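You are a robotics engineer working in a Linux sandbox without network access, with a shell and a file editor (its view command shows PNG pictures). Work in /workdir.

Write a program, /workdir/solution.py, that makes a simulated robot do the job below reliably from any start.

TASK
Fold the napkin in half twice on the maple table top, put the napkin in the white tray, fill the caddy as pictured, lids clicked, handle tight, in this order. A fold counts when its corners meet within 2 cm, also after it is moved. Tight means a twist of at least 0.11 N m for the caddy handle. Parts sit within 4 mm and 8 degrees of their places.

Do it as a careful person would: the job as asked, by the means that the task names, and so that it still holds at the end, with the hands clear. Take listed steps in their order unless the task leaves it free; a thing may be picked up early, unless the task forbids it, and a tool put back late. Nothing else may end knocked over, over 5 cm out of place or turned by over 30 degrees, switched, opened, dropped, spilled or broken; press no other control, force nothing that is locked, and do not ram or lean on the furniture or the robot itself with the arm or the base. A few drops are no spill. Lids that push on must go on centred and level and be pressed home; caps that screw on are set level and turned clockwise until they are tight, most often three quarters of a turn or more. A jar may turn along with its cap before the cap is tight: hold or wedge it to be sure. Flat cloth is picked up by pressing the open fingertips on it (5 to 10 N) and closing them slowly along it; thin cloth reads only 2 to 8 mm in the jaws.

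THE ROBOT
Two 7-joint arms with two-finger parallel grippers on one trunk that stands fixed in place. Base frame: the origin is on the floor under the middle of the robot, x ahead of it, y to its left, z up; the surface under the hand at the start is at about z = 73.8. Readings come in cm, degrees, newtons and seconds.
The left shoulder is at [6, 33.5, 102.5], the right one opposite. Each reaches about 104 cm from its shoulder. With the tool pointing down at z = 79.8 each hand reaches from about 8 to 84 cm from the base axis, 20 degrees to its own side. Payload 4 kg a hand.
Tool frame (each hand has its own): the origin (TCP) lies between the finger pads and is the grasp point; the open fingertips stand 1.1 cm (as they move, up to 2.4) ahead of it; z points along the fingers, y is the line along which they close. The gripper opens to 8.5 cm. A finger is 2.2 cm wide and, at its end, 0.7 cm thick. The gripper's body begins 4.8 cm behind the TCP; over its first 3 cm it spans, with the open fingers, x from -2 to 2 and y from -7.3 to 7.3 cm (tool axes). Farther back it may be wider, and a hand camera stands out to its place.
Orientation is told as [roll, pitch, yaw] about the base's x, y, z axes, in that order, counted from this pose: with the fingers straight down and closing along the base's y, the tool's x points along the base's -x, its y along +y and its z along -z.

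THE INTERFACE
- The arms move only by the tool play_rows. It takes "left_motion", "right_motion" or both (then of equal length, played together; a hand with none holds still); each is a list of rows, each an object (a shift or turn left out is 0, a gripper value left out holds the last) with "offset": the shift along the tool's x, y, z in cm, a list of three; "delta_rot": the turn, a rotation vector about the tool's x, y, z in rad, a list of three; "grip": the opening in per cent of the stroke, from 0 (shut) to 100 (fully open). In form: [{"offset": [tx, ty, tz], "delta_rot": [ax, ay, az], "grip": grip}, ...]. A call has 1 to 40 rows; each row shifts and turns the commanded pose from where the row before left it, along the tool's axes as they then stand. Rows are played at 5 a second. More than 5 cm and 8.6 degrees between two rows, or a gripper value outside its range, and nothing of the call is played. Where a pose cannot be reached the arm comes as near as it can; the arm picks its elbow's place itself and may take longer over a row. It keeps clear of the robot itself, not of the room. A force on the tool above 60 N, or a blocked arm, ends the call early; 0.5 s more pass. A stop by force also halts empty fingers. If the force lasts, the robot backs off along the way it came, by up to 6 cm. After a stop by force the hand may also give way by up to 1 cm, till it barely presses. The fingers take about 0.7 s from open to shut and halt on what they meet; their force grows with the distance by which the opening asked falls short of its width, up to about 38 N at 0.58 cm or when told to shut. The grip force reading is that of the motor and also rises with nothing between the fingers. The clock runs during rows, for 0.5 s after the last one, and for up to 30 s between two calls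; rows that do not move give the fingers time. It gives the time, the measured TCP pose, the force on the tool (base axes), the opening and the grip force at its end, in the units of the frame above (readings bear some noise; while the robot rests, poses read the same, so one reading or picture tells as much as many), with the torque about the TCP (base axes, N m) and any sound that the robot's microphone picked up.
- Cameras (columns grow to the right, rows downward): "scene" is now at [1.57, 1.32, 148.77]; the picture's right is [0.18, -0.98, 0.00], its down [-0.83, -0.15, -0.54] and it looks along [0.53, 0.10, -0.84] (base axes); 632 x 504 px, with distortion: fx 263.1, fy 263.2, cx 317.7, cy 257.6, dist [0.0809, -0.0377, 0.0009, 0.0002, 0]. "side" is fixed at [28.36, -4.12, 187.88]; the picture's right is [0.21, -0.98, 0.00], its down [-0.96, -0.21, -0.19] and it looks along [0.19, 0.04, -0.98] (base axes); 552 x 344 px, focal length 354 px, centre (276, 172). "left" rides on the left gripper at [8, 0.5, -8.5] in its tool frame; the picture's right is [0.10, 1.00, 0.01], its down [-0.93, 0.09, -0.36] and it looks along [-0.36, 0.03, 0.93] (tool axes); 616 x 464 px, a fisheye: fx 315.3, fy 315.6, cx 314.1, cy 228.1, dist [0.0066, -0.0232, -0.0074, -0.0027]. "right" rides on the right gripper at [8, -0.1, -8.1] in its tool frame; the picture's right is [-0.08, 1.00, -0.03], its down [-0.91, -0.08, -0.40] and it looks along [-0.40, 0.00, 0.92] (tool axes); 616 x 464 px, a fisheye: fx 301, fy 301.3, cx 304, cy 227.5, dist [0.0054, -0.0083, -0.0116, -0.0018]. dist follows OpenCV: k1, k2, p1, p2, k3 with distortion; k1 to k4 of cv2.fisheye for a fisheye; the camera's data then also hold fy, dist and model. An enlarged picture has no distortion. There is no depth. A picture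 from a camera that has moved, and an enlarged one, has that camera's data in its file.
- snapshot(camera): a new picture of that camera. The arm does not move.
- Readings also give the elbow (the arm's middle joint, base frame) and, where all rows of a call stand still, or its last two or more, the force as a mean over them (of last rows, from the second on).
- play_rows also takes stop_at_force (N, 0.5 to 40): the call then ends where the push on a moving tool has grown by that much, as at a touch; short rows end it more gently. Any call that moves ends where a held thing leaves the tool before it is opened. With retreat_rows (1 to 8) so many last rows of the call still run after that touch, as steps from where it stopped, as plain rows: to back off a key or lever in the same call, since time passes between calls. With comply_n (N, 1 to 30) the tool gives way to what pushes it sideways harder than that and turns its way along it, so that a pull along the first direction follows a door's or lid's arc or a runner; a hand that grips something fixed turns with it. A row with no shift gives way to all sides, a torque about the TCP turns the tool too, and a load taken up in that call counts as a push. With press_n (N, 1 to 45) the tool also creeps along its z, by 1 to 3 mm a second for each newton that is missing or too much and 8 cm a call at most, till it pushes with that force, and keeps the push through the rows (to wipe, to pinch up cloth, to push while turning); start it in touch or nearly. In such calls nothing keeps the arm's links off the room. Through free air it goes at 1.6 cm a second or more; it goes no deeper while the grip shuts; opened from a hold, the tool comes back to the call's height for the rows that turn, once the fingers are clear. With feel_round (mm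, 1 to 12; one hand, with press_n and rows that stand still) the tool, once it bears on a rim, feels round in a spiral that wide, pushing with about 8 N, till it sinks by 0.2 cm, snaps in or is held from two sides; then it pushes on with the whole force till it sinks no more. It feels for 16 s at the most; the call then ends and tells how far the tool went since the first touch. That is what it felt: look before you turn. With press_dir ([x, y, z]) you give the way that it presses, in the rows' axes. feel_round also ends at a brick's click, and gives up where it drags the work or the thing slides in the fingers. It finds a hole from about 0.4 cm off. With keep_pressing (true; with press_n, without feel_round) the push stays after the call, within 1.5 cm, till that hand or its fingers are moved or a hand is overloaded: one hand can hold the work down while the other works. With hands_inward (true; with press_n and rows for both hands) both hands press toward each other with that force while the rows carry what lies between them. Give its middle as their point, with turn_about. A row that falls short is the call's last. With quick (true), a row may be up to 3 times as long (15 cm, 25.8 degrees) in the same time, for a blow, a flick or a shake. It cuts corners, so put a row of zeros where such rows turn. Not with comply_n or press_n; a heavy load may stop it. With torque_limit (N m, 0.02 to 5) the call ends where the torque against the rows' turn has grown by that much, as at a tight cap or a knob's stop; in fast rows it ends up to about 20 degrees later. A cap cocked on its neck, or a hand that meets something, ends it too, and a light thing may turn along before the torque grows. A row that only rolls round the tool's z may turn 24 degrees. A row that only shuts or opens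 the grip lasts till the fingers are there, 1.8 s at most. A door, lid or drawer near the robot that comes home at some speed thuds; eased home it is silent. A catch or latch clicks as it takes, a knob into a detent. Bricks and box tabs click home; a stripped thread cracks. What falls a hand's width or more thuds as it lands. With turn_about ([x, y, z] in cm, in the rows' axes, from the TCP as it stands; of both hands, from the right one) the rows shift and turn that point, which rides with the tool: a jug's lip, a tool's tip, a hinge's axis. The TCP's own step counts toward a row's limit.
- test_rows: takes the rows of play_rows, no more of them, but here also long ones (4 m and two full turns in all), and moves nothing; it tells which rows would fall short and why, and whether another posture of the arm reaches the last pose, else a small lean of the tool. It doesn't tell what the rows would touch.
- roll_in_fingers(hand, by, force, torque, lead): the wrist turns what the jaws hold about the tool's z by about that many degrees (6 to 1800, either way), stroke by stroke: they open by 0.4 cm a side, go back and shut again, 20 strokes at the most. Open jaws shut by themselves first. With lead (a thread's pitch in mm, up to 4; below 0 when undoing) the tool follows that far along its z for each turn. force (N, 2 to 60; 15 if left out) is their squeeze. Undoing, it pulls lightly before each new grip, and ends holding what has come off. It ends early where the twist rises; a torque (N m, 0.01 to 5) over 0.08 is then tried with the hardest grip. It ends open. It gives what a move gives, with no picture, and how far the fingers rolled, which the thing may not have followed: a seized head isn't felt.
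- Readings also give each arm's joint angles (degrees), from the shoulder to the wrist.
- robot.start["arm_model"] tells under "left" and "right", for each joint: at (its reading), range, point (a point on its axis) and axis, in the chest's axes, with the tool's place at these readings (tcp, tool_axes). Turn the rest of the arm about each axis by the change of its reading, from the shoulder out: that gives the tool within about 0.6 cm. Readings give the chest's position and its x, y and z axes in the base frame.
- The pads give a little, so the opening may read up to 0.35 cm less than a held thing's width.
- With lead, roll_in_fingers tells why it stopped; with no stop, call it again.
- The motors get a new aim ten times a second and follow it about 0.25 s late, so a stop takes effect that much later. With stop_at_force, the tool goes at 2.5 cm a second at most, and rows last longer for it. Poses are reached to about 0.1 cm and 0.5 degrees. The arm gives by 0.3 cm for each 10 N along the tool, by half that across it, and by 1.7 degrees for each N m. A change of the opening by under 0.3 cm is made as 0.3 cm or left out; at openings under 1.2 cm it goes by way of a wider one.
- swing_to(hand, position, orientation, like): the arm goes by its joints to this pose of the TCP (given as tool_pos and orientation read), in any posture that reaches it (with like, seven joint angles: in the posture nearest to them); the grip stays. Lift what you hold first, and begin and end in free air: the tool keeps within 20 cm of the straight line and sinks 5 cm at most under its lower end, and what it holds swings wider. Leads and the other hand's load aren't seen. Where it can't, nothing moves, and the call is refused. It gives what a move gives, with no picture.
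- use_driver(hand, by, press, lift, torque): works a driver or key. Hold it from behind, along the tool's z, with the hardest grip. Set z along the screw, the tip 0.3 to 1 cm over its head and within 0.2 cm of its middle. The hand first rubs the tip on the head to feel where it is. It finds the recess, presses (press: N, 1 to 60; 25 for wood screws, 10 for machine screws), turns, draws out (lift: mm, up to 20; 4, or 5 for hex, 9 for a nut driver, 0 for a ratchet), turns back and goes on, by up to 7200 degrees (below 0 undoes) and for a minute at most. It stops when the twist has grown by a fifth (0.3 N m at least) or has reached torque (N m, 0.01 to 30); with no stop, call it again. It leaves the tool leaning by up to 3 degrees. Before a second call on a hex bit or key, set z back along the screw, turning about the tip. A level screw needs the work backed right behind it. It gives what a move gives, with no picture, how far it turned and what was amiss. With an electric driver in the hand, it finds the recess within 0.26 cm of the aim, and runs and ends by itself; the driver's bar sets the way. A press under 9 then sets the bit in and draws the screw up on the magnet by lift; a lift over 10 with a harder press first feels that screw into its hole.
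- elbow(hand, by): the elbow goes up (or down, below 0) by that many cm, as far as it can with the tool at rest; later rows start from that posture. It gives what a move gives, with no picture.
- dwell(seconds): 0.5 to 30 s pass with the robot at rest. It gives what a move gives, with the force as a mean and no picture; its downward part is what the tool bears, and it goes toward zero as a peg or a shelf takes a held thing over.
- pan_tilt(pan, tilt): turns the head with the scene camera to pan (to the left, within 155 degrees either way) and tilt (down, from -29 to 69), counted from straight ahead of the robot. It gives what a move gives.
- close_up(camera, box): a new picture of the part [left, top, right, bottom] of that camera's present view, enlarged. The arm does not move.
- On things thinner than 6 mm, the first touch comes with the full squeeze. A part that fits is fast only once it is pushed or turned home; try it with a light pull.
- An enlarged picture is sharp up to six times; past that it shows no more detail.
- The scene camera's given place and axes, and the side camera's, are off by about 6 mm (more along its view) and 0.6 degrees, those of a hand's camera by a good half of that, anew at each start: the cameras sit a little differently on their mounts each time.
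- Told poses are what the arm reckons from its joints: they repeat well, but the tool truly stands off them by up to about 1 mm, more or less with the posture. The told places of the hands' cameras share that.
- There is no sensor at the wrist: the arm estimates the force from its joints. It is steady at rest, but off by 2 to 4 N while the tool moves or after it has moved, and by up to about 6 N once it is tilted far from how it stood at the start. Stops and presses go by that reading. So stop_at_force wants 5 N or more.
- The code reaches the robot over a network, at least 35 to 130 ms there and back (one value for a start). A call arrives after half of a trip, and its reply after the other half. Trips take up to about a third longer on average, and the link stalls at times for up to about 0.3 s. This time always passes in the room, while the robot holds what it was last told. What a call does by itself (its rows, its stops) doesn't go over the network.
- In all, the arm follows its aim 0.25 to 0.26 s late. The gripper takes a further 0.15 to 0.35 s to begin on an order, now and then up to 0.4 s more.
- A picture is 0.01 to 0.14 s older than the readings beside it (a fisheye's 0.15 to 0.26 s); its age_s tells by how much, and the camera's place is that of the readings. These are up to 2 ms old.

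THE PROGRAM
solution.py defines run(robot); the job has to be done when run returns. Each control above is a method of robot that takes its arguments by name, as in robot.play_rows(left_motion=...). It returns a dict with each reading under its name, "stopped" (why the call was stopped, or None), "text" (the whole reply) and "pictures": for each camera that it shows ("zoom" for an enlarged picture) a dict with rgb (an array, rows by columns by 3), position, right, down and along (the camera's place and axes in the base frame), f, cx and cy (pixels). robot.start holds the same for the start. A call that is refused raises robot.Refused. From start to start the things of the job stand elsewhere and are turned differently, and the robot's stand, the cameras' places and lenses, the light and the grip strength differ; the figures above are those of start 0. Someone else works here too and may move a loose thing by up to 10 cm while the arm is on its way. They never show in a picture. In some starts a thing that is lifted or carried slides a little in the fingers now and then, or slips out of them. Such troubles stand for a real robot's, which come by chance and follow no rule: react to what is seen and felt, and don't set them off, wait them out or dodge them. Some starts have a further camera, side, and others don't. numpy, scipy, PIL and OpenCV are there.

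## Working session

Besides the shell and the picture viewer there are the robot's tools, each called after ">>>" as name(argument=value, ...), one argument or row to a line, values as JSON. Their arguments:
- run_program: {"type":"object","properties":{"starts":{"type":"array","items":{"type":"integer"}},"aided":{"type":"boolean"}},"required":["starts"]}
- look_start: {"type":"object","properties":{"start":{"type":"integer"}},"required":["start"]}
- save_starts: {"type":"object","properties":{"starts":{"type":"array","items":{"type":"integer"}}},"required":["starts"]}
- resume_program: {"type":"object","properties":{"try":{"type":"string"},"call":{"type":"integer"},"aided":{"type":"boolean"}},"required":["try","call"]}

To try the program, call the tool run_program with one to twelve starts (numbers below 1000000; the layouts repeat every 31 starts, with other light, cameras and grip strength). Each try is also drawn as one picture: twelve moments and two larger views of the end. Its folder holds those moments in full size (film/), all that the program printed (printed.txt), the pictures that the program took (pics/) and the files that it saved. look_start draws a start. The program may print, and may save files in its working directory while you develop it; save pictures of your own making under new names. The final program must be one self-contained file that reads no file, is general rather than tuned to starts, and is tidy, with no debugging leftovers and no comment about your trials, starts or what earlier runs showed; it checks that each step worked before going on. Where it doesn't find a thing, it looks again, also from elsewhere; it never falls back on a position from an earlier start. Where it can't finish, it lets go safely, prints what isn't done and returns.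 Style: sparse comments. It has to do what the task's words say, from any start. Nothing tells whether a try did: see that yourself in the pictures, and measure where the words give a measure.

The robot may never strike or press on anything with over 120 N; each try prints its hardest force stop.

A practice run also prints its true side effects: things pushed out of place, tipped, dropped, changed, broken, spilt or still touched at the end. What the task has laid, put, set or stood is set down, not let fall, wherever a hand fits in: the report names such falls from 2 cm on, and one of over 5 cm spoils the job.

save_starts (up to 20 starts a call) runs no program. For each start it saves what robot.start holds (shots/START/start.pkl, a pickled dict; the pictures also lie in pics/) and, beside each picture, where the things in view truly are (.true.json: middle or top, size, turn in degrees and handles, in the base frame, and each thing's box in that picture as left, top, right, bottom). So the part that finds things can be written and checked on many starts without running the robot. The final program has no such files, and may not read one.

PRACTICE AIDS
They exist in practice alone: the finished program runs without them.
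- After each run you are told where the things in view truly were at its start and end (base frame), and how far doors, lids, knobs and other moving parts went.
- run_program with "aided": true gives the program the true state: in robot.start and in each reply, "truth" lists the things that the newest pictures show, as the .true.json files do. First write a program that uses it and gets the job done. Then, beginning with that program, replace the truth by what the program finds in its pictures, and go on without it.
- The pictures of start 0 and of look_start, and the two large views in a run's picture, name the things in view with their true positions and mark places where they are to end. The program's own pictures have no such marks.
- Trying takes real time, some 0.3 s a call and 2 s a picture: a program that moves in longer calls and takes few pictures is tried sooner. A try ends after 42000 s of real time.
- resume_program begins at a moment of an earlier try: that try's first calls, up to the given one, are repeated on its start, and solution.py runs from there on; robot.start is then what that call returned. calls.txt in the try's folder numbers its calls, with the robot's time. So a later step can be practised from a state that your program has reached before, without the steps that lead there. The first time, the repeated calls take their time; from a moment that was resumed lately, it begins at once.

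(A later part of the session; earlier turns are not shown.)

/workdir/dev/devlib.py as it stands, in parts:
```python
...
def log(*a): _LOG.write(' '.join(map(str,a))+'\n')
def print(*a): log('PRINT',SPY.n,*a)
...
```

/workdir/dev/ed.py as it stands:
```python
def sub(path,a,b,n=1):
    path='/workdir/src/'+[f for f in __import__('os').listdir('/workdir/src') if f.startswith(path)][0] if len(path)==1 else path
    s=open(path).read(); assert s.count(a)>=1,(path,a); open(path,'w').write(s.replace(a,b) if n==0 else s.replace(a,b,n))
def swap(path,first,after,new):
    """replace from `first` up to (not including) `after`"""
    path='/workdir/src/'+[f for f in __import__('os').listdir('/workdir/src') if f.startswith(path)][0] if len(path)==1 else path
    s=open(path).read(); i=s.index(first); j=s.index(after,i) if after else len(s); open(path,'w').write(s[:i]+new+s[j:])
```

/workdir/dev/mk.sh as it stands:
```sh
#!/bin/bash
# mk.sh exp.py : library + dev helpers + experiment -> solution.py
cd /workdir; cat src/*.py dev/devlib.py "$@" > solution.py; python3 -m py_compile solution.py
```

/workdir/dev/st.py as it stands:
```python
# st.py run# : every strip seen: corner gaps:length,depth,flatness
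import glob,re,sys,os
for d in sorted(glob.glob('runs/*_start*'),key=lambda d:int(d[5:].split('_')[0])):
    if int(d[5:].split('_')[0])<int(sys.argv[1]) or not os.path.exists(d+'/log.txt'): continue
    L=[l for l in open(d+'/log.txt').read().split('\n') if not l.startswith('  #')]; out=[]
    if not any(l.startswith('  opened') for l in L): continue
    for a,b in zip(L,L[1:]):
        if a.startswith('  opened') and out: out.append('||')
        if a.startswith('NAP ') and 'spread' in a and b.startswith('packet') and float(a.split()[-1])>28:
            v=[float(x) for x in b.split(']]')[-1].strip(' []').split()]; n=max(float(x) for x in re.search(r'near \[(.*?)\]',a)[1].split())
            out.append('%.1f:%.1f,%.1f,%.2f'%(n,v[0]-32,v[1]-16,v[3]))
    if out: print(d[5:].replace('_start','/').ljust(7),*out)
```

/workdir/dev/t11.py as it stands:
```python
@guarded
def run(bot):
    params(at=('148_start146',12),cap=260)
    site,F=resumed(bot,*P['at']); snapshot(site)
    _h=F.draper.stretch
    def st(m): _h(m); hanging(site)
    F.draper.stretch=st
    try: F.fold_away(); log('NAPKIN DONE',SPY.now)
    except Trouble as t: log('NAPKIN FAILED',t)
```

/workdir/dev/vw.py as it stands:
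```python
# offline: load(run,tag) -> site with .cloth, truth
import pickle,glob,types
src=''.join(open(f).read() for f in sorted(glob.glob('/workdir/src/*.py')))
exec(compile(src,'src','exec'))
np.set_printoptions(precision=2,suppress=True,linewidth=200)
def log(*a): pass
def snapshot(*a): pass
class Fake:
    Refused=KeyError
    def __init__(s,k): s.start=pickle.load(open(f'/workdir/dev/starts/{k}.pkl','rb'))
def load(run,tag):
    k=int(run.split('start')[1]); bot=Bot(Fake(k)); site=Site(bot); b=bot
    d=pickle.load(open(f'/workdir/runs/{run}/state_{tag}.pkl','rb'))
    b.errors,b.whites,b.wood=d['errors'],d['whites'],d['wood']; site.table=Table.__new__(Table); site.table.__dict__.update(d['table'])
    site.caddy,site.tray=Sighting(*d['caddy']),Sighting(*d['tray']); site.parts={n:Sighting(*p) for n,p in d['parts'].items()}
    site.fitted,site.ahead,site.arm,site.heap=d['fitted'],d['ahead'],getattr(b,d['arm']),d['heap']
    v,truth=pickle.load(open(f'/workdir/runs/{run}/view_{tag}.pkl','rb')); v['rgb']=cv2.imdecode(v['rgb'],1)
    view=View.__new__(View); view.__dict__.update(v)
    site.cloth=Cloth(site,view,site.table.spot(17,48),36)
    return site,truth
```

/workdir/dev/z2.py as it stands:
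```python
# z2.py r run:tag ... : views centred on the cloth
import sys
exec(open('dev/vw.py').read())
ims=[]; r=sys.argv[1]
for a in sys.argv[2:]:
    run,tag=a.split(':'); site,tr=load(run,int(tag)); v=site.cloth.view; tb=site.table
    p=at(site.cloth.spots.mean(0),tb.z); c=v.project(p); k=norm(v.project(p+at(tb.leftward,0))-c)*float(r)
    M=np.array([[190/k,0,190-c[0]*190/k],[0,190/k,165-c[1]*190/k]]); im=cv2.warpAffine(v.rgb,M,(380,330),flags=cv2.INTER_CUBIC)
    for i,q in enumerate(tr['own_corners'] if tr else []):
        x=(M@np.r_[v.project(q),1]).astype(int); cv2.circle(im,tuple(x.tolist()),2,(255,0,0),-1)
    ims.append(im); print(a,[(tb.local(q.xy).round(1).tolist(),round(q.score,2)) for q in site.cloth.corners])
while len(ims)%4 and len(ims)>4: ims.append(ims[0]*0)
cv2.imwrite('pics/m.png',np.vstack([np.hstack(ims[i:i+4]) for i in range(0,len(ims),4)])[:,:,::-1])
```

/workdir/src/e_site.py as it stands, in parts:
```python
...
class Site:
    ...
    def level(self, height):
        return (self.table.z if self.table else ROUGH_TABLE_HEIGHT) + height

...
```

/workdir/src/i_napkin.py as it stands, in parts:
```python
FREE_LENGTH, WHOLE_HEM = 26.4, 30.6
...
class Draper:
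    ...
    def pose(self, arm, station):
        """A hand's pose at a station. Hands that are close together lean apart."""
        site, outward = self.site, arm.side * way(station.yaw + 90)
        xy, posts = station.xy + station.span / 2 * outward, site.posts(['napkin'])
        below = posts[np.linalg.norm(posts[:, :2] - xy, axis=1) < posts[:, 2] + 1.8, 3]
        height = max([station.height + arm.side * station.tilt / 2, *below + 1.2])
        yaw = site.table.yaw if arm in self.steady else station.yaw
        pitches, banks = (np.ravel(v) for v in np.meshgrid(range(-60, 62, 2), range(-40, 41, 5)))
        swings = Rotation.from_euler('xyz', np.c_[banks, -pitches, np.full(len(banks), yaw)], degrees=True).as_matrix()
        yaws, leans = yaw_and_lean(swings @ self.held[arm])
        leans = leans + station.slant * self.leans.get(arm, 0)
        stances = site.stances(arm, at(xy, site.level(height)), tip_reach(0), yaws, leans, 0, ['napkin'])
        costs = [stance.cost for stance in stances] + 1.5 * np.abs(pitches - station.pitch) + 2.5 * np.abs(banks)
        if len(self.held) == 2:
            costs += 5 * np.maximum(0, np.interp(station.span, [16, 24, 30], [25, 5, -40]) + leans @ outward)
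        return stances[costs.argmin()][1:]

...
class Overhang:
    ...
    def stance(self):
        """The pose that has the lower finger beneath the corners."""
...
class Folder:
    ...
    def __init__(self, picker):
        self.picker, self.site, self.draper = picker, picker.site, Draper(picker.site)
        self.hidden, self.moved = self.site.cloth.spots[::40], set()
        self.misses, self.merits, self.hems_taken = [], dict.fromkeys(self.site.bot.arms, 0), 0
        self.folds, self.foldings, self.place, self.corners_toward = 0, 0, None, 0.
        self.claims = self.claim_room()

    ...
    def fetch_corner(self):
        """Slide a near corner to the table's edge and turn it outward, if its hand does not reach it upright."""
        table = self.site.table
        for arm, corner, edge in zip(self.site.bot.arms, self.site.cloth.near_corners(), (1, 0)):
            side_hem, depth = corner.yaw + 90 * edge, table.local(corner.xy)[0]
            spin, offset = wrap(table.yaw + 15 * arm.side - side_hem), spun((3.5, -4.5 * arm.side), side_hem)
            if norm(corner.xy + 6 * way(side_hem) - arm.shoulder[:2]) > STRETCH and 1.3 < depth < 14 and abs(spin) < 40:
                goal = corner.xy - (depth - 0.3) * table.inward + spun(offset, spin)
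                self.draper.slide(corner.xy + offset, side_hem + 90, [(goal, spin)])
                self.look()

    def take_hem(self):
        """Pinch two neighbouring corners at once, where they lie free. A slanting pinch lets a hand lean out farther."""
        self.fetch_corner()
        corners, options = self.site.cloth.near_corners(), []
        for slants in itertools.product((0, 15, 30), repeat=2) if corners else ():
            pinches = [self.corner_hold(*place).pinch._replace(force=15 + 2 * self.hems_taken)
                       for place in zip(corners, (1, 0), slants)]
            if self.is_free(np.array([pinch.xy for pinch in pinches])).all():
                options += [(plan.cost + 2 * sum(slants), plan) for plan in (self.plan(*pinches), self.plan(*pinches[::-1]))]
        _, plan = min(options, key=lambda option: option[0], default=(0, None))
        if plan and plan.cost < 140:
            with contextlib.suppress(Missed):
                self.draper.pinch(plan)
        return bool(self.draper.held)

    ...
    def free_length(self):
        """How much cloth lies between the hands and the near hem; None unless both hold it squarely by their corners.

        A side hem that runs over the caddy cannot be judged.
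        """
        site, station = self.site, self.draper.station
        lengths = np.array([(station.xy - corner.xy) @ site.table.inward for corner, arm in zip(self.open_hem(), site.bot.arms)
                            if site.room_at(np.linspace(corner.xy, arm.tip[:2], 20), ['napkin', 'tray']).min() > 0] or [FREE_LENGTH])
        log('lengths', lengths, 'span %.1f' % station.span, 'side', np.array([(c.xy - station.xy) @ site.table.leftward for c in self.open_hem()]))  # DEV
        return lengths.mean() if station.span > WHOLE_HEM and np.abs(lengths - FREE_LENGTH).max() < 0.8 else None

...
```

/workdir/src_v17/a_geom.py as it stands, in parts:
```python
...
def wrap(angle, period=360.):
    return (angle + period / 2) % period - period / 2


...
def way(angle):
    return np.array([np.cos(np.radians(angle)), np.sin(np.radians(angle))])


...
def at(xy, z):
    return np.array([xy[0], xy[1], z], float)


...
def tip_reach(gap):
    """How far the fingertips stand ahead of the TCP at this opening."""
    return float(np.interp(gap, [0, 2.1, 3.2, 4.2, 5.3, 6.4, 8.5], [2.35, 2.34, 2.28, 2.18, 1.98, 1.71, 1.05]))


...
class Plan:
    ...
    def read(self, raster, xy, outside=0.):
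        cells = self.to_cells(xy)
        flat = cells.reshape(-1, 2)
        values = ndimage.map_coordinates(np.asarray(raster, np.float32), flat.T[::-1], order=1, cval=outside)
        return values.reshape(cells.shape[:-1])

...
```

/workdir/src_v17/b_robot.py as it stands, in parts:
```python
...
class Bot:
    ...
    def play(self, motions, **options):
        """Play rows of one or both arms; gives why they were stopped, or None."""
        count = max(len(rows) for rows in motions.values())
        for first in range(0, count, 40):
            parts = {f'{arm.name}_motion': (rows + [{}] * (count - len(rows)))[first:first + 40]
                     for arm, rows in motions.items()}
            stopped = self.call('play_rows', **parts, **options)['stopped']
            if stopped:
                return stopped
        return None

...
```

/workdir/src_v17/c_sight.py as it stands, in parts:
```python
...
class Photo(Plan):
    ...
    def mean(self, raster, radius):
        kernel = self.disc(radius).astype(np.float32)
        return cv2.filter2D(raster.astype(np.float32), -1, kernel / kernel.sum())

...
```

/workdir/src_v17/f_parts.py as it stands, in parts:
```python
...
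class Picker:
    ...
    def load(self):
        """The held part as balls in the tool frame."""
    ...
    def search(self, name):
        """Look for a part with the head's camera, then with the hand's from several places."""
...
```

```bash
cd /workdir; for d in runs/12[0-9]_* runs/13[0-9]_* runs/14[0-8]_*; do grep -H '^lengths' $d/log.txt 2>/dev/null | sed -E 's/runs.//; s/.log.txt:lengths//; s/_start/ /; s/ side.*//' ; done | tail -96 | paste - - - | cut -c1-170
```

```text
120 11 [26.36 26.39] span 31.5	120 13 [25.84 26.33] span 31.0	120 15 [26.02 25.92] span 30.9
120 16 [25.65 26.51] span 31.5	120 16 [26.41 26.36] span 31.1	120 18 [22.85 24.56] span 31.6
120 2 [26.04 26.31] span 31.1	120 30 [26.29 23.86] span 31.4	120 4 [26.08 26.57] span 31.2
120 6 [26.2 26.1] span 31.4	120 9 [26.6  25.73] span 31.3	122 11 [26.52 26.45] span 31.3
122 20 [24.24 25.95] span 31.1	122 20 [25.12 26.09] span 31.1	122 20 [25.99 26.34] span 31.7
122 21 [26.99 26.69] span 31.5	122 24 [24.81 26.29] span 30.9	122 24 [26.42 26.38] span 31.8
122 27 [26.6  26.33] span 31.1	122 28 [26.04 26.4 ] span 29.5	122 28 [26.19 26.26] span 29.7
122 28 [26.2  26.12] span 31.4	122 28 [24.09 25.18] span 31.2	138 12 [26.41 26.78] span 31.9
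138 13 [25.93 24.11] span 28.9	138 13 [26.36 24.68] span 29.6	138 13 [25.95 24.88] span 31.3
138 22 [26.73 21.14] span 32.0	138 3 [25.65 26.45] span 31.4	138 30 [27.1  24.03] span 31.6
138 30 [26.57 23.82] span 30.8	138 30 [27.08 24.44] span 30.0	138 6 [26.56 26.49] span 31.8
139 0 [26.16] span 31.0	139 0 [24.18] span 31.2	139 0 [26.27] span 31.4
139 1 [26.4] span 29.7	139 1 [26.12] span 31.0	139 13 [26.] span 31.2
139 15 [26.13 25.86] span 31.5	139 17 [26.83] span 31.3	139 18 [26.8  27.06] span 29.8
139 25 [26.24 26.5 ] span 31.1	139 25 [26.54] span 31.6	139 3 [25.33] span 31.6
139 3 [26.43] span 31.7	139 30 [26.52] span 31.5	139 6 [26.6] span 31.6
141 0 [26.24] span 31.2	141 12 [24.63] span 31.7	141 12 [24.48] span 31.7
141 12 [24.33] span 31.9	141 12 [26.6] span 30.7	141 15 [26.32 26.01] span 31.3
141 18 [26.28] span 31.3	141 19 [25.53] span 31.3	141 19 [23.92] span 31.2
141 19 [25.68] span 31.5	141 22 [25.9  23.87] span 29.2	141 23 [26.35 25.68] span 31.5
141 25 [26.46] span 31.6	141 26 [26.29 26.17] span 31.6	141 30 [26.98] span 31.5
141 30 [26.87] span 31.6	141 30 [22.53] span 30.2	141 5 [26.51 26.41] span 31.8
141 8 [27.19] span 29.5	141 8 [26.74] span 31.4	148 125 [26.58] span 29.9
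148 125 [26.35] span 31.8	148 126 [23.52 24.94] span 31.1	148 126 [24.13 26.41] span 29.9
148 126 [24.44] span 31.8	148 126 [26.37] span 31.5	148 128 [25.01] span 31.1
148 128 [26.18] span 31.4	148 129 [26.29] span 31.4	148 131 [26.59 26.44] span 29.8
148 131 [26.5] span 31.5	148 131 [26.15] span 31.5	148 134 [25.96 26.33] span 31.0
148 134 [25.83 25.9 ] span 31.2	148 135 [26.52] span 31.2	148 136 [26.28] span 31.8
148 138 [26.41] span 31.1	148 138 [26.3] span 31.5	148 146 [26.35 22.47] span 29.9
148 146 [24.23 19.83] span 29.1	148 153 [26.77 26.4 ] span 31.5	
```

```bash
cd /workdir && grep -h -B1 "^pinched.*left.*right" runs/148_*/log.txt | grep -v '^--' | sed -E 's/ j\[[^]]*\]//g; s/play_rows//; s/, /,/g' | paste - - | sed -E 's/\[[-0-9.]+,[-0-9.]+,7[0-9.]+\]//g' | cut -c1-230 | head -30; grep -h -B2 "^pinched.*left.*right" runs/148_*/log.txt | grep '^  #' | sed -E 's/.* t([0-9.]+) .*/\1/' | paste - - | awk '{printf "%.1f ", $2-$1}'
```

```text
  #370  {'press_n': 15} r11.1 t876.1 L  [-0.2,0.3,96.0] F[-5.8,-0.1,16.2] g0.51 R  [0.3,0.2,-89.8] F[-7.0,-1.5,14.6] g0.51 	pinched 11 [('left',[5.9,56.3],0.51),('right',[6.0,25.9],0.51)]
  #400  {'press_n': 17} r9.4 t935.4 L  [-0.4,0.7,92.1] F[-6.7,-0.5,17.6] g0.65 R  [-0.1,0.3,-89.9] F[-7.2,-0.6,19.0] g0.68 	pinched 5 [('left',[6.8,55.4],0.65),('right',[6.3,24.7],0.68)]
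  #122  {'press_n': 15} r12.8 t271.4 L  [-0.2,0.2,100.2] F[-4.0,-0.8,14.3] g0.2 R  [0.7,-0.1,-65.7] F[-5.4,-1.5,15.3] g0.2 	pinched 4 [('left',[6.0,59.4],0.2),('right',[11.1,30.4],0.2)]
  #151  {'press_n': 17} r11.7 t325.8 L  [-0.2,0.5,95.9] F[-5.2,-2.6,17.5] g0.2 R  [0.3,0.4,-85.9] F[-6.2,-0.3,17.7] g0.64 	pinched 4 [('left',[10.2,60.6],0.2),('right',[8.6,30.8],0.64)]
  #183  {'press_n': 19} r10.2 t385.2 L  [-0.3,0.3,91.7] F[-4.8,0.2,20.6] g0.16 R  [0.1,0.4,-89.8] F[-3.6,-0.6,19.6] g0.6 	pinched 4 [('left',[9.1,62.5],0.16),('right',[7.0,31.8],0.6)]
  #314  {'press_n': 15} r12.3 t639.8 L  [-0.2,0.4,100.0] F[-3.7,-1.9,15.0] g0.64 R  [0.3,-0.4,-70.0] F[-4.9,-1.4,14.9] g0.68 	pinched 4 [('left',[6.4,57.6],0.64),('right',[11.0,27.9],0.68)]
  #154  {'press_n': 15} r11.1 t313.5 L  [-0.3,0.5,87.8] F[-5.5,0.6,15.3] g0.53 R  [0.2,0.2,-93.7] F[-3.2,0.7,14.5] g0.59 	pinched 11 [('left',[6.3,60.2],0.53),('right',[5.4,30.0],0.59)]
  #186  {'press_n': 17} r11.5 t368.1 L  [-0.3,0.2,83.6] F[-5.3,0.9,16.5] g0.2 R  [0.2,0.3,-97.8] F[-3.7,0.4,18.7] g0.56 	pinched 7 [('left',[8.4,60.0],0.2),('right',[6.4,29.4],0.56)]
  #249  {'press_n': 15} r11.3 t574.9 L  [-0.4,-4.7,99.9] F[-1.9,0.7,15.0] g0.2 R  [0.3,0.2,-85.9] F[-5.8,1.6,13.4] g0.59 	pinched 6 [('left',[6.6,58.4],0.2),('right',[5.7,27.8],0.59)]
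  #135  {'press_n': 15} r13.5 t285.3 L  [-0.4,0.0,84.1] F[-4.7,1.2,16.3] g0.6 R  [0.0,0.0,-94.0] F[-4.4,-1.3,14.1] g0.64 	pinched 4 [('left',[6.2,60.9],0.6),('right',[5.8,30.7],0.64)]
  #165  {'press_n': 17} r9.2 t344.3 L  [-0.1,0.3,87.9] F[-4.6,-0.5,17.1] g0.71 R  [0.1,0.5,-90.1] F[-5.9,-0.3,17.8] g0.76 	pinched 4 [('left',[6.9,59.5],0.71),('right',[7.0,28.9],0.76)]
  #482  {'press_n': 15} r10.2 t1088.8 L  [-0.3,0.2,84.1] F[-4.2,0.4,13.2] g0.6 R  [0.1,0.5,-94.2] F[-5.8,0.6,15.9] g0.69 	pinched 4 [('left',[6.6,61.6],0.6),('right',[5.0,31.5],0.69)]
  #123  {'press_n': 15} r15.2 t268.9 L  [0.0,0.4,83.8] F[-2.2,0.5,15.4] g0.48 R  [0.3,0.1,-94.0] F[-4.9,-0.1,15.3] g0.48 	pinched 4 [('left',[6.1,62.0],0.48),('right',[6.5,32.0],0.48)]
  #221  {'press_n': 15} r12.7 t495.5 L  [-0.2,0.4,87.9] F[-0.8,1.7,14.9] g0.48 R  [0.4,0.0,-90.2] F[-5.3,1.1,16.5] g0.41 	pinched 4 [('left',[6.0,59.6],0.48),('right',[8.0,29.1],0.41)]
  #132  {'press_n': 15} r14.7 t284.4 L  [-0.2,0.5,88.4] F[-5.8,-1.0,14.1] g0.2 R  [0.2,0.2,-89.7] F[-1.6,-0.2,15.1] g0.36 	pinched 3 [('left',[5.8,59.2],0.2),('right',[5.4,29.2],0.36)]
  #144  {'press_n': 15} r10.8 t322.0 L  [0.1,-0.1,92.0] F[-5.8,0.3,16.6] g0.8 R  [0.2,0.3,-90.0] F[-2.7,-1.8,15.8] g0.2 	pinched 9 [('left',[7.1,58.6],0.8),('right',[5.2,28.0],0.2)]
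  #155  {'press_n': 15} r9.9 t349.6 L  [-0.4,0.1,83.6] F[-5.0,0.9,13.2] g0.32 R  [0.0,0.1,-82.2] F[-3.2,-0.2,16.0] g0.19 	pinched 4 [('left',[5.1,56.1],0.32),('right',[9.3,29.9],0.19)]
  #186  {'press_n': 19} r13.1 t415.7 L  [-0.4,0.3,87.6] F[-7.3,-0.3,19.5] g0.68 R  [0.2,-0.2,-82.1] F[-5.1,-1.0,20.2] g0.65 	pinched 4 [('left',[7.4,55.7],0.68),('right',[10.3,30.5],0.65)]
  #277  {'press_n': 15} r13.0 t617.7 L  [-0.4,0.2,87.7] F[-6.1,0.4,16.2] g0.59 R  [0.1,0.0,-97.9] F[-5.3,0.6,14.8] g0.73 	pinched 4 [('left',[5.7,56.9],0.59),('right',[7.4,26.4],0.73)]
  #411  {'press_n': 15} r9.9 t921.9 L  [-0.2,0.3,84.0] F[-5.4,-1.0,15.6] g0.76 R  [0.4,0.2,-90.2] F[-3.0,-0.9,15.0] g0.73 	pinched 4 [('left',[6.0,56.7],0.76),('right',[7.9,26.3],0.73)]
  #400  {'press_n': 15} r18.0 t1006.0 L  [-0.2,-14.9,143.9] F[-3.1,-3.9,17.1] g0.55 R  [1.0,51.3,-66.9] F[-2.5,-2.8,19.1] g0.2 	pinched 49 [('left',[5.9,56.8],0.55),('right',[8.4,27.8],0.2)]
  #490  {'press_n': 15} r10.9 t1213.3 L  [-0.2,-14.6,139.7] F[-2.7,-2.9,18.1] g0.2 R  [0.8,41.0,-70.9] F[-3.5,-0.2,16.9] g0.51 	pinched 36 [('left',[5.9,56.8],0.2),('right',[8.8,27.8],0.51)]
  #192  {'press_n': 15} r12.4 t430.6 L  [-0.4,-9.9,87.7] F[-3.4,-0.2,14.1] g0.4 R  [0.1,0.2,-89.7] F[-4.8,0.8,15.0] g0.2 	pinched 9 [('left',[5.9,57.0],0.4),('right',[7.8,27.2],0.2)]
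3.4 3.3 3.4 3.4 3.3 3.4 3.4 3.3 4.0 3.4 3.6 3.3 3.8 3.4 3.4 3.4 3.4 3.4 3.9 3.6 5.1 4.6 3.9 
```

```bash
cd /workdir && for d in runs/139_start30 runs/141_start30 runs/139_start6 runs/141_start5; do echo $d; grep -v '^  #' $d/log.txt | grep -A9 '^lengths' | grep -E '^lengths|half|down|opened|NAP.*near|packet' | cut -c1-170 | head -14; done; ls runs | grep -E 'start(22|30|53|61|84|115|123)$' | tr '\n' ' '
```

```text
runs/139_start30
lengths [26.52] span 31.5 side [ 13.87 -18.32]
  half -1.9,28.4,-2.0 -0.4,60.4,-4.6 20.1,62.8,3.6 21.9,30.4,2.6 g 0.2 0.2 call 147
  down -1.0,28.0,-3.2 0.7,59.9,-6.0 -2.6,61.8,-0.3 -1.8,29.4,-0.9 g 0.2 0.2 call 149
  opened -0.6,27.8,-3.5 0.2,60.0,-6.9 -0.9,61.2,-6.6 -1.7,29.2,-4.5 g 4.0 4.05 call 153
NAP 9 call 162 0.5 -1.9,28.9,-2.8 -0.5,60.2,0.0 0.2,61.4,0.1 -2.1,30.3,-3.0 near [1.5 1.4 1.4 1.5] spread 32.7
packet [[-0.5, 61.5], [-4.1, 29.0]] [ 32.67  16.71 543.08   0.88]
runs/141_start30
lengths [26.98] span 31.5 side [ 13.39 -18.79]
  half -1.8,28.0,-1.0 -1.2,60.1,-4.0 20.8,62.8,3.4 23.4,30.3,3.0 g 0.2 0.2 call 150
  down -0.5,28.3,-3.2 -1.3,60.2,-4.7 -2.3,62.0,-0.6 -1.4,29.3,-1.2 g 0.2 0.2 call 152
  opened -0.3,28.3,-3.2 -0.8,59.8,-5.7 -1.7,61.6,-5.1 -1.3,29.8,-5.4 g 4.0 3.96 call 156
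NAP 10 call 165 0.51 -2.0,28.8,-1.7 0.7,59.9,0.0 1.7,61.7,0.0 -2.5,31.0,-3.7 near [3.  2.1 2.1 3. ] spread 33.1
packet [[0.9, 62.0], [-5.1, 29.4]] [ 33.12  17.31 562.39   0.88]
lengths [26.87] span 31.6 side [ 13.28 -18.79]
  half -1.2,29.0,-3.3 22.0,30.3,2.7 20.9,62.7,3.3 -0.9,61.1,-4.7 g 0.2 0.2 call 244
  down -1.5,29.0,-4.7 -1.9,29.2,-0.9 -1.9,61.8,-0.9 -1.4,61.3,-4.9 g 0.2 0.2 call 246
  opened -0.2,29.1,-6.4 -0.4,29.6,-6.3 -1.1,61.5,-6.0 0.1,61.2,-6.4 g 4.0 4.0 call 250
NAP 19 call 259 0.47 -1.5,30.7,-5.0 -2.1,31.3,-4.6 0.5,61.2,0.0 -0.2,61.0,0.0 near [1.  1.  0.7 0.7] spread 31.0
packet [[-0.2, 61.6], [-4.7, 30.0]] [ 31.88  16.33 515.02   0.83]
lengths [22.53] span 30.2 side [ 17.23 -15.06]
runs/139_start6
lengths [26.6] span 31.6 side [ 15.3 -16.8]
  half -0.9,26.5,-4.7 -1.0,58.6,-4.7 20.5,59.6,3.4 20.6,27.0,3.4 g 0.16 0.19 call 132
  down -0.9,26.2,-4.9 -1.2,58.3,-4.9 -1.8,59.0,-0.8 -1.9,26.4,-0.6 g 0.16 0.19 call 134
  opened -0.1,26.3,-6.5 0.1,58.2,-6.4 -1.0,58.5,-6.2 -0.2,26.6,-6.3 g 4.0 4.0 call 138
NAP 10 call 147 0.49 0.4,26.4,0.0 -1.4,57.2,-4.4 -2.6,57.5,-3.7 0.6,26.8,0.1 near [0.5 1.4 1.4 0.5] spread 31.5
packet [[-4.3, 58.1], [0.4, 26.3]] [ 32.16  16.34 519.28   0.88]
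runs/141_start5
lengths [26.51 26.41] span 31.8 side [ 16.2  -16.12]
  half -0.7,54.5,-4.8 20.5,54.8,3.0 20.4,22.3,3.9 -1.3,22.5,-4.3 g 0.17 0.2 call 292
  down -1.4,54.5,-5.0 -2.0,54.8,-0.9 -2.1,22.1,-0.2 -1.2,22.7,-4.7 g 0.17 0.2 call 294
  opened -1.4,54.4,-5.3 -2.7,53.7,-4.3 -1.6,22.9,-4.7 -0.8,22.7,-4.8 g 3.95 4.03 call 298
NAP 21 call 307 0.49 0.8,54.3,0.0 1.9,53.9,0.8 -2.9,24.4,-3.1 -2.4,24.0,-3.5 near [1.4 1.4 0.7 0.7] spread 30.7
packet [[1.0, 54.8], [-4.1, 23.6]] [ 31.54  16.37 519.75   0.82]
027_start22 033_start22 081_start115 081_start123 083_start22 102_start22 104_start30 116_start22 120_start30 122_start22 138_start22 138_start30 139_start22 139_start30 140_start22 141_start22 141_start30 
```

```bash
cd /workdir && cat > dev/h2.py <<'E'
import re,glob,pickle,numpy as np
from scipy.spatial.transform import Rotation
TD=np.diag([-1.,1,-1]); A=[];B=[]
def pit(line,yaw):
    out=[]
    for h in 'LR':
        m=re.search(' '+h+r' (\[[^]]*\]) (\[[^]]*\])',line)
        if not m: return None
        z=(Rotation.from_euler('xyz',eval(m[2]),degrees=True).as_matrix()@TD)[:,2]
        out.append(np.degrees(np.arctan2(z[0]*np.cos(yaw)+z[1]*np.sin(yaw),-z[2])))
    return out
for d in sorted(glob.glob('runs/1[1-9]*')):
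    try: L=open(d+'/log.txt').read().split('\n'); tb=pickle.load(open(glob.glob(d+'/state_*.pkl')[0],'rb'))['table']
    except Exception: continue
    yaw=np.radians(tb['yaw']); last=None
    for l in L:
        if 'play_rows' in l: last=l
        if l.startswith('lengths') and 'side' in l:
            p=pit(last,yaw); v=[float(x) for x in re.search(r'\[([^]]*)\]',l)[1].split()]; sd=[float(x) for x in re.search(r'side \[([^]]*)\]',l)[1].split()]
            if p and len(v)==2: A+=list(zip(p,v))
            elif p: A.append((p[0],v[0]))
            ln=np.mean(v); p0=p
        if l.startswith('  half') and int(d[5:8])>=138:
            p=pit(last,yaw); c=np.array([[float(x) for x in q.split(',')] for q in l.split()[1:5]]); c=c[c[:,0]<5]; c=c[np.argsort(-c[:,1])]
            if len(c)==2: print(d[5:],np.round(p0),np.round(p),'over',np.hypot(c[:,0]+.4,c[:,2]).round(1),'len %.1f'%ln)
A=np.array(A)
for lo in range(-35,65,10):
    v=A[(A[:,0]>=lo)&(A[:,0]<lo+10),1]
    if len(v): print(lo,lo+10,len(v),np.percentile(v,[25,50,75,90]).round(2))
E
python3 dev/h2.py
```

```text
138_start12 [-26.  -4.] [-30. -18.] over [4.8 4. ] len 26.6
138_start6 [-8. -6.] [-24. -20.] over [4.9 4.4] len 26.5
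139_start0 [-22.  -7.] [-29. -22.] over [4.9 4.7] len 26.2
139_start0 [-22. -10.] [-30. -22.] over [4.7 4.6] len 26.3
139_start1 [-6. -8.] [-20. -24.] over [4.7 4.7] len 26.1
139_start13 [ -4. -20.] [-20. -30.] over [4.5 4.7] len 26.0
139_start15 [2. 9.] [-14.  -2.] over [4.5 4.6] len 26.0
139_start17 [-14. -22.] [-30. -29.] over [4.8 3.6] len 26.8
139_start25 [-4. -2.] [-13. -18.] over [4.1 4.5] len 26.4
139_start25 [-4. -2.] [-14. -18.] over [4.7 4.7] len 26.5
139_start3 [-28. -20.] [-30. -30.] over [4.6 4.6] len 26.4
139_start30 [-27.  40.] [-27.  29.] over [4.6 2.5] len 26.5
139_start6 [-8. -7.] [-22. -21.] over [4.7 4.7] len 26.6
141_start0 [-21.  -8.] [-30. -22.] over [4.7 3.2] len 26.2
141_start12 [-24.  -2.] [-30. -16.] over [4.6 4.6] len 26.6
141_start15 [2. 8.] [-12.  -3.] over [4.4 4.4] len 26.2
141_start18 [-2.  5.] [-18.  -6.] over [4.9 4.8] len 26.3
141_start19 [8. 6.] [ -4. -13.] over [4.9 4.6] len 25.7
141_start23 [-30. -29.] [-30. -29.] over [4.4 4.5] len 26.0
141_start25 [-4. -2.] [-14. -18.] over [4.5 4.5] len 26.5
141_start26 [ -0. -10.] [-10. -25.] over [4.7 4.6] len 26.2
141_start30 [-27.  41.] [-27.  29.] over [4.1 1.7] len 27.0
141_start30 [-29.  42.] [-29.  28.] over [4.7 3.4] len 26.9
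141_start5 [-30. -23.] [-30. -30.] over [4.8 4.4] len 26.5
141_start8 [-25. -20.] [-29. -30.] over [4.4 4.6] len 26.7
148_start125 [-8. -8.] [-22. -22.] over [4.4 4.6] len 26.4
148_start126 [-12.  -3.] [-28. -18.] over [4.7 4.9] len 26.4
148_start128 [ -2. -18.] [-16. -30.] over [4.3 4.6] len 26.2
148_start129 [-30. -23.] [-30. -29.] over [4.6 4.8] len 26.3
148_start131 [-8. -6.] [-20. -26.] over [4.4 4.4] len 26.5
148_start131 [-8. -6.] [-22. -26.] over [4.5 4.5] len 26.1
148_start134 [10. -4.] [ -0. -20.] over [4.4 4.6] len 26.1
148_start134 [10. -3.] [  0. -22.] over [4.5 4.5] len 25.9
148_start135 [-14. -12.] [-29. -26.] over [4.3 4.5] len 26.5
148_start136 [-26.  -4.] [-30. -16.] over [4.7 4. ] len 26.3
148_start138 [13. -2.] [  0. -16.] over [4.5 4.8] len 26.4
148_start138 [12. -2.] [  0. -16.] over [4.4 4.8] len 26.3
148_start153 [-29. -30.] [-29. -29.] over [4.8 4.4] len 26.6
-35 -25 39 [26.28 26.41 26.7  26.98]
-25 -15 30 [24.69 26.3  26.49 26.62]
-15 -5 39 [26.14 26.38 26.52 26.6 ]
-5 5 52 [26.   26.26 26.44 26.66]
5 15 18 [25.79 25.94 26.29 26.37]
35 45 4 [23.85 23.94 24.13 24.32]
55 65 5 [21.14 22.47 23.59 23.76]
```

```bash
cd /workdir && cat > /tmp/e.py <<'E'
exec(open('dev/ed.py').read())
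sub('i','''        """A hand's pose at a station. Hands that are close together lean apart."""''',
'''        """A hand's pose at a station. Hands that are close together lean apart.

        A hand that has to lean forward while it drags stays back by the cloth that wraps round its fingertips.
        """''')
sub('i','''        stances = site.stances(arm, at(xy, site.level(height)), tip_reach(0), yaws, leans, 0, ['napkin'])
        costs = [stance.cost for stance in stances] + 1.5''','''        wrapped = np.maximum(0, pitches) * -station.pitch / 500 * (len(self.held) == 2)
        tips = at(xy, site.level(height)) - np.outer(wrapped, at(way(yaw), 0))
        stances = site.stances(arm, tips, tip_reach(0), yaws, leans, 0, ['napkin'])
        costs = [stance.cost for stance in stances] + 1.5''')
sub('i','wrap(table.yaw + 15 * arm.side - side_hem)','wrap(table.yaw + 10 * arm.side - side_hem)')
sub('i','''                options += [(plan.cost + 2 * sum(slants), plan) for plan in (self.plan(*pinches), self.plan(*pinches[::-1]))]
        _, plan = min(options, key=lambda option: option[0], default=(0, None))''','''                options += [(sum(slants), plan) for plan in (self.plan(*pinches), self.plan(*pinches[::-1]))]
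        self.slant, plan = min(options, key=lambda option: 2 * option[0] + option[1].cost, default=(0, None))''')
sub('i','''        return lengths.mean() if station.span > WHOLE_HEM and np.abs(lengths - FREE_LENGTH).max() < 0.8 else None''',
'''        is_square = station.span > WHOLE_HEM - 0.05 * self.slant and np.abs(lengths - FREE_LENGTH).max() < 0.8
        return lengths.mean() if is_square else None''')
sub('i','''self.misses, self.merits, self.hems_taken = [], dict.fromkeys(self.site.bot.arms, 0), 0''','''self.misses, self.merits, self.hems_taken, self.slant = [], dict.fromkeys(self.site.bot.arms, 0), 0, 0''')
E
python3 /tmp/e.py; sed -i 's/cap=260/cap=330/' dev/t11.py; dev/mk.sh dev/t11.py
```

```text
(no output)
```

>>> resume_program(
  try="148_start146",
  call=202,
  aided=true,
)

```text
start 146: the program ran to its end; ended at 881 s after 177 calls; force stops 0; side effects: none; picture: runs/150_start146/film.png
truly, at the start (base frame, cm): napkin middle [53.5, 55.5, 75.7], its own corners [[40.2, 59.1, 75.0], [48.0, 52.6, 73.5], [63.6, 58.4, 73.5], [53.5, 52.3, 79.0]], 19% lying open; maple table top top [30.8, 85.3, 73.5], turned -43.0 degrees; tray top [33.9, 77.5, 73.9], turned -31.0 degrees; sprinkle caddy middle [75.0, 35.0, 75.3], turned 18.0 degrees; pink sprinkle shaker middle [61.9, 29.0, 76.5], turned 169.0 degrees; blue sprinkle shaker middle [63.4, 13.0, 76.5], turned 124.0 degrees; yellow sprinkle shaker middle [66.4, 19.2, 76.5], turned -73.0 degrees; purple sprinkle shaker middle [79.8, 21.7, 76.5], turned 9.0 degrees; pink shaker lid middle [58.0, 21.4, 74.2], turned -133.0 degrees; blue shaker lid middle [89.2, 31.9, 74.2], turned 30.0 degrees; yellow shaker lid middle [53.6, 40.4, 74.2], turned 14.0 degrees; purple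 shaker lid middle [44.7, 37.8, 74.2], turned -176.0 degrees; caddy handle middle [74.0, 13.7, 74.9], turned -34.0 degrees; white tray middle [33.9, 77.5, 74.5], turned -31.0 degrees; caddy leaflet middle [80.7, 64.5, 86.7], turned -50.0 degrees
truly, at the end (base frame, cm): napkin middle [38.2, 38.1, 73.4], its own corners [[43.3, 24.0, 68.2], [22.7, 45.8, 73.5], [22.9, 46.1, 73.6], [42.7, 23.7, 68.6]], 47% lying open; maple table top top [30.8, 85.3, 73.5], turned -43.0 degrees; tray top [33.9, 77.5, 73.9], turned -31.0 degrees; sprinkle caddy middle [75.0, 35.0, 75.3], turned 18.0 degrees; pink sprinkle shaker middle [61.9, 29.0, 76.5], turned 169.0 degrees; blue sprinkle shaker middle [63.4, 13.0, 76.5], turned 124.0 degrees; yellow sprinkle shaker middle [66.4, 19.2, 76.5], turned -73.0 degrees; purple sprinkle shaker middle [79.8, 21.7, 76.5], turned 9.0 degrees; pink shaker lid middle [58.0, 21.4, 74.2], turned -133.0 degrees; blue shaker lid middle [89.2, 31.9, 74.2], turned 30.0 degrees; yellow shaker lid middle [65.3, 24.7, 74.2], turned -40.0 degrees; purple shaker lid middle [72.4, 21.9, 74.2], turned -129.0 degrees; caddy handle middle [74.0, 13.7, 74.9], turned -34.0 degrees; white pack middle [2.9, 75.9, 74.5], turned -94.0 degrees; pink pack middle [0.6, 83.8, 74.5], turned -41.0 degrees; brown pack middle [9.2, 92.9, 74.5], turned -45.0 degrees
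```

```bash
cd /workdir; d=$(ls runs | tail -1); echo $d; grep -v '^  #' runs/$d/log.txt | cut -c1-200 | head -90
```

```text
150_start146
place Turner right 31 42
place Tower left 53 205
NAP 20 call 212 0.82
slide left 3
NAP 21 call 226 0.84
pinched 33 [('left', [5.3, 56.0], 0.2), ('right', [4.5, 26.4], 0.16)]
stretched 29.0 -> 30.4 pull 2.0 1
HANG 2.1,-15.9,-27.5 -0.9,-16.9,-2.3 -0.6,15.8,-1.8 1.8,15.7,-27.5
NAP 22 call 243 0.81
lengths [26.47 26.54] span 30.1 side [ 15.56 -16.9 ]
place Turner right 32 44
NAP 23 call 248 0.74
  half -1.6,31.1,-3.4 19.9,31.7,2.2 20.6,63.7,3.5 -1.3,63.4,-4.4 g 0.2 0.16 call 249
  down -1.1,31.0,-4.7 -2.7,30.8,-0.5 -2.0,62.7,-0.9 -1.9,63.0,-4.7 g 0.2 0.16 call 251
  opened -0.0,30.6,-6.0 -1.1,31.0,-5.7 -1.0,62.0,-5.8 -0.7,62.7,-6.3 g 4.06 4.06 call 255
slide left 9
NAP 24 call 264 0.47 -1.5,32.5,-5.2 -2.4,32.9,-4.3 0.7,62.2,0.1 0.1,62.6,-0.0 near [1.4 1.4 0.7 0.7] spread 30.6
packet [[0.3, 62.7], [-5.0, 31.9]] [ 31.29  16.38 510.26   0.71]
take -134 (4.5, 7, False) 
pinched 16 [('left', [5.5, 55.6], 0.16)]
NAP 25 call 273 0.34
NAP 26 call 275 0.3
take 12 (5.4, 14, False) 
pinched 13 [('right', [5.8, 44.0], 0.27)]
stretched 24.0 -> 35.0 pull 3.5 1
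HANG 1.5,-20.4,2.7 -0.7,2.9,-17.5 -1.2,24.0,-4.0 1.6,0.2,-17.1
NAP 27 call 289 0.28
take 14 (5.6, 14, False) 
pinched 0 [('left', [13.2, 49.5], 0.12)]
stretched 20.9 -> 29.1 pull 2.6 1
HANG -3.5,-17.3,-0.1 -0.2,12.6,-2.8 -0.4,13.3,-26.3 -1.3,-17.4,-23.0
NAP 28 call 310 0.74
NAP 29 call 312 0.74
NAP 30 call 326 0.78
slide left 3
NAP 31 call 340 0.83
pinched 31 [('left', [6.0, 57.3], 0.66), ('right', [4.5, 27.4], 0.2)]
stretched 29.7 -> 30.6 pull 0.6 4
HANG 2.5,-17.2,-27.9 2.0,14.0,-28.5 -1.0,15.7,-2.2 -0.7,-16.9,-2.3
NAP 32 call 358 0.82
lengths [27.01 27.17] span 30.6 side [ 15.26 -16.46]
place Turner right 32 44
NAP 33 call 363 0.73
  half -1.1,31.7,-4.7 -1.0,63.4,-4.7 20.8,63.9,3.8 20.2,31.6,2.2 g 0.16 0.2 call 364
  down -1.6,31.0,-5.3 -1.4,62.6,-5.2 -2.4,62.8,-0.6 -2.8,31.0,-0.6 g 0.16 0.2 call 366
  opened -0.5,30.6,-6.3 0.4,62.3,-6.4 -1.0,62.5,-6.1 -0.8,30.7,-6.2 g 4.1 4.02 call 370
slide left 9
NAP 34 call 379 0.47 -1.6,32.5,-5.3 0.1,62.5,-0.0 0.5,62.6,0.1 -2.2,32.8,-4.9 near [0.8 0.4 0.4 0.8] spread 30.6
packet [[0.3, 62.9], [-5.0, 32.0]] [ 31.29  16.23 506.07   0.81]
NAPKIN FAILED the napkin does not lie folded in the tray
```

```bash
cd /workdir && python3 dev/z2.py 20 150_start146:24 150_start146:34; python3 dev/st.py 148 2>&1 | tail -32 | cut -c1-170
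```

```text
150_start146:24 [([16.4, 60.2], 0.86), ([0.1, 62.4], 0.7)]
150_start146:34 [([16.2, 60.2], 0.89), ([0.6, 62.5], 0.88), ([9.3, 28.2], 0.83)]
148/126 0.4:-0.1,0.3,0.89 0.8:-0.2,0.3,0.87
148/125 1.9:-0.1,0.5,0.86 1.8:0.0,0.6,0.87 1.4:0.2,0.6,0.87
148/138 1.3:0.0,0.5,0.83 0.9:0.0,0.5,0.81 || 0.9:-0.3,0.6,0.85 0.7:-0.2,0.7,0.79 0.7:0.0,0.5,0.83 0.7:0.2,0.5,0.83
148/129 1.8:-0.3,0.4,0.86 1.9:-0.2,0.4,0.85 1.9:-0.3,0.4,0.87
148/135 0.5:0.1,0.2,0.88 0.5:0.1,0.3,0.88 0.5:0.3,0.3,0.88 0.6:0.2,0.2,0.88 0.5:-0.0,0.3,0.89 0.6:0.1,0.2,0.89 0.5:0.2,0.2,0.89
148/136 0.6:-0.2,0.1,0.85 0.5:-0.1,0.3,0.85 0.6:-0.3,0.4,0.84 0.6:-0.2,0.5,0.84
148/128 0.4:-0.1,0.3,0.89 0.5:0.0,0.3,0.91
148/131 0.9:0.1,0.3,0.86 0.6:0.1,0.4,0.85 0.8:0.1,0.5,0.86 || 0.9:-0.8,0.4,0.81 0.8:-0.8,0.6,0.79
148/134 0.9:-0.4,0.5,0.79 || 0.7:-0.1,0.6,0.82 0.7:-0.1,0.6,0.82
148/153 2.2:0.0,0.3,0.90 2.4:-0.2,0.3,0.90 2.0:0.2,0.4,0.90 1.6:0.1,0.4,0.90 1.5:0.2,0.4,0.89
150/146 1.4:-0.7,0.4,0.71 || 0.8:-0.7,0.2,0.81
```

```bash
cd /workdir && python3 dev/z2.py 20 150_start146:24 150_start146:34; cp -r src src_v18
```

```text
150_start146:24 [([16.4, 60.2], 0.86), ([0.1, 62.4], 0.7)]
150_start146:34 [([16.2, 60.2], 0.89), ([0.6, 62.5], 0.88), ([9.3, 28.2], 0.83)]
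```

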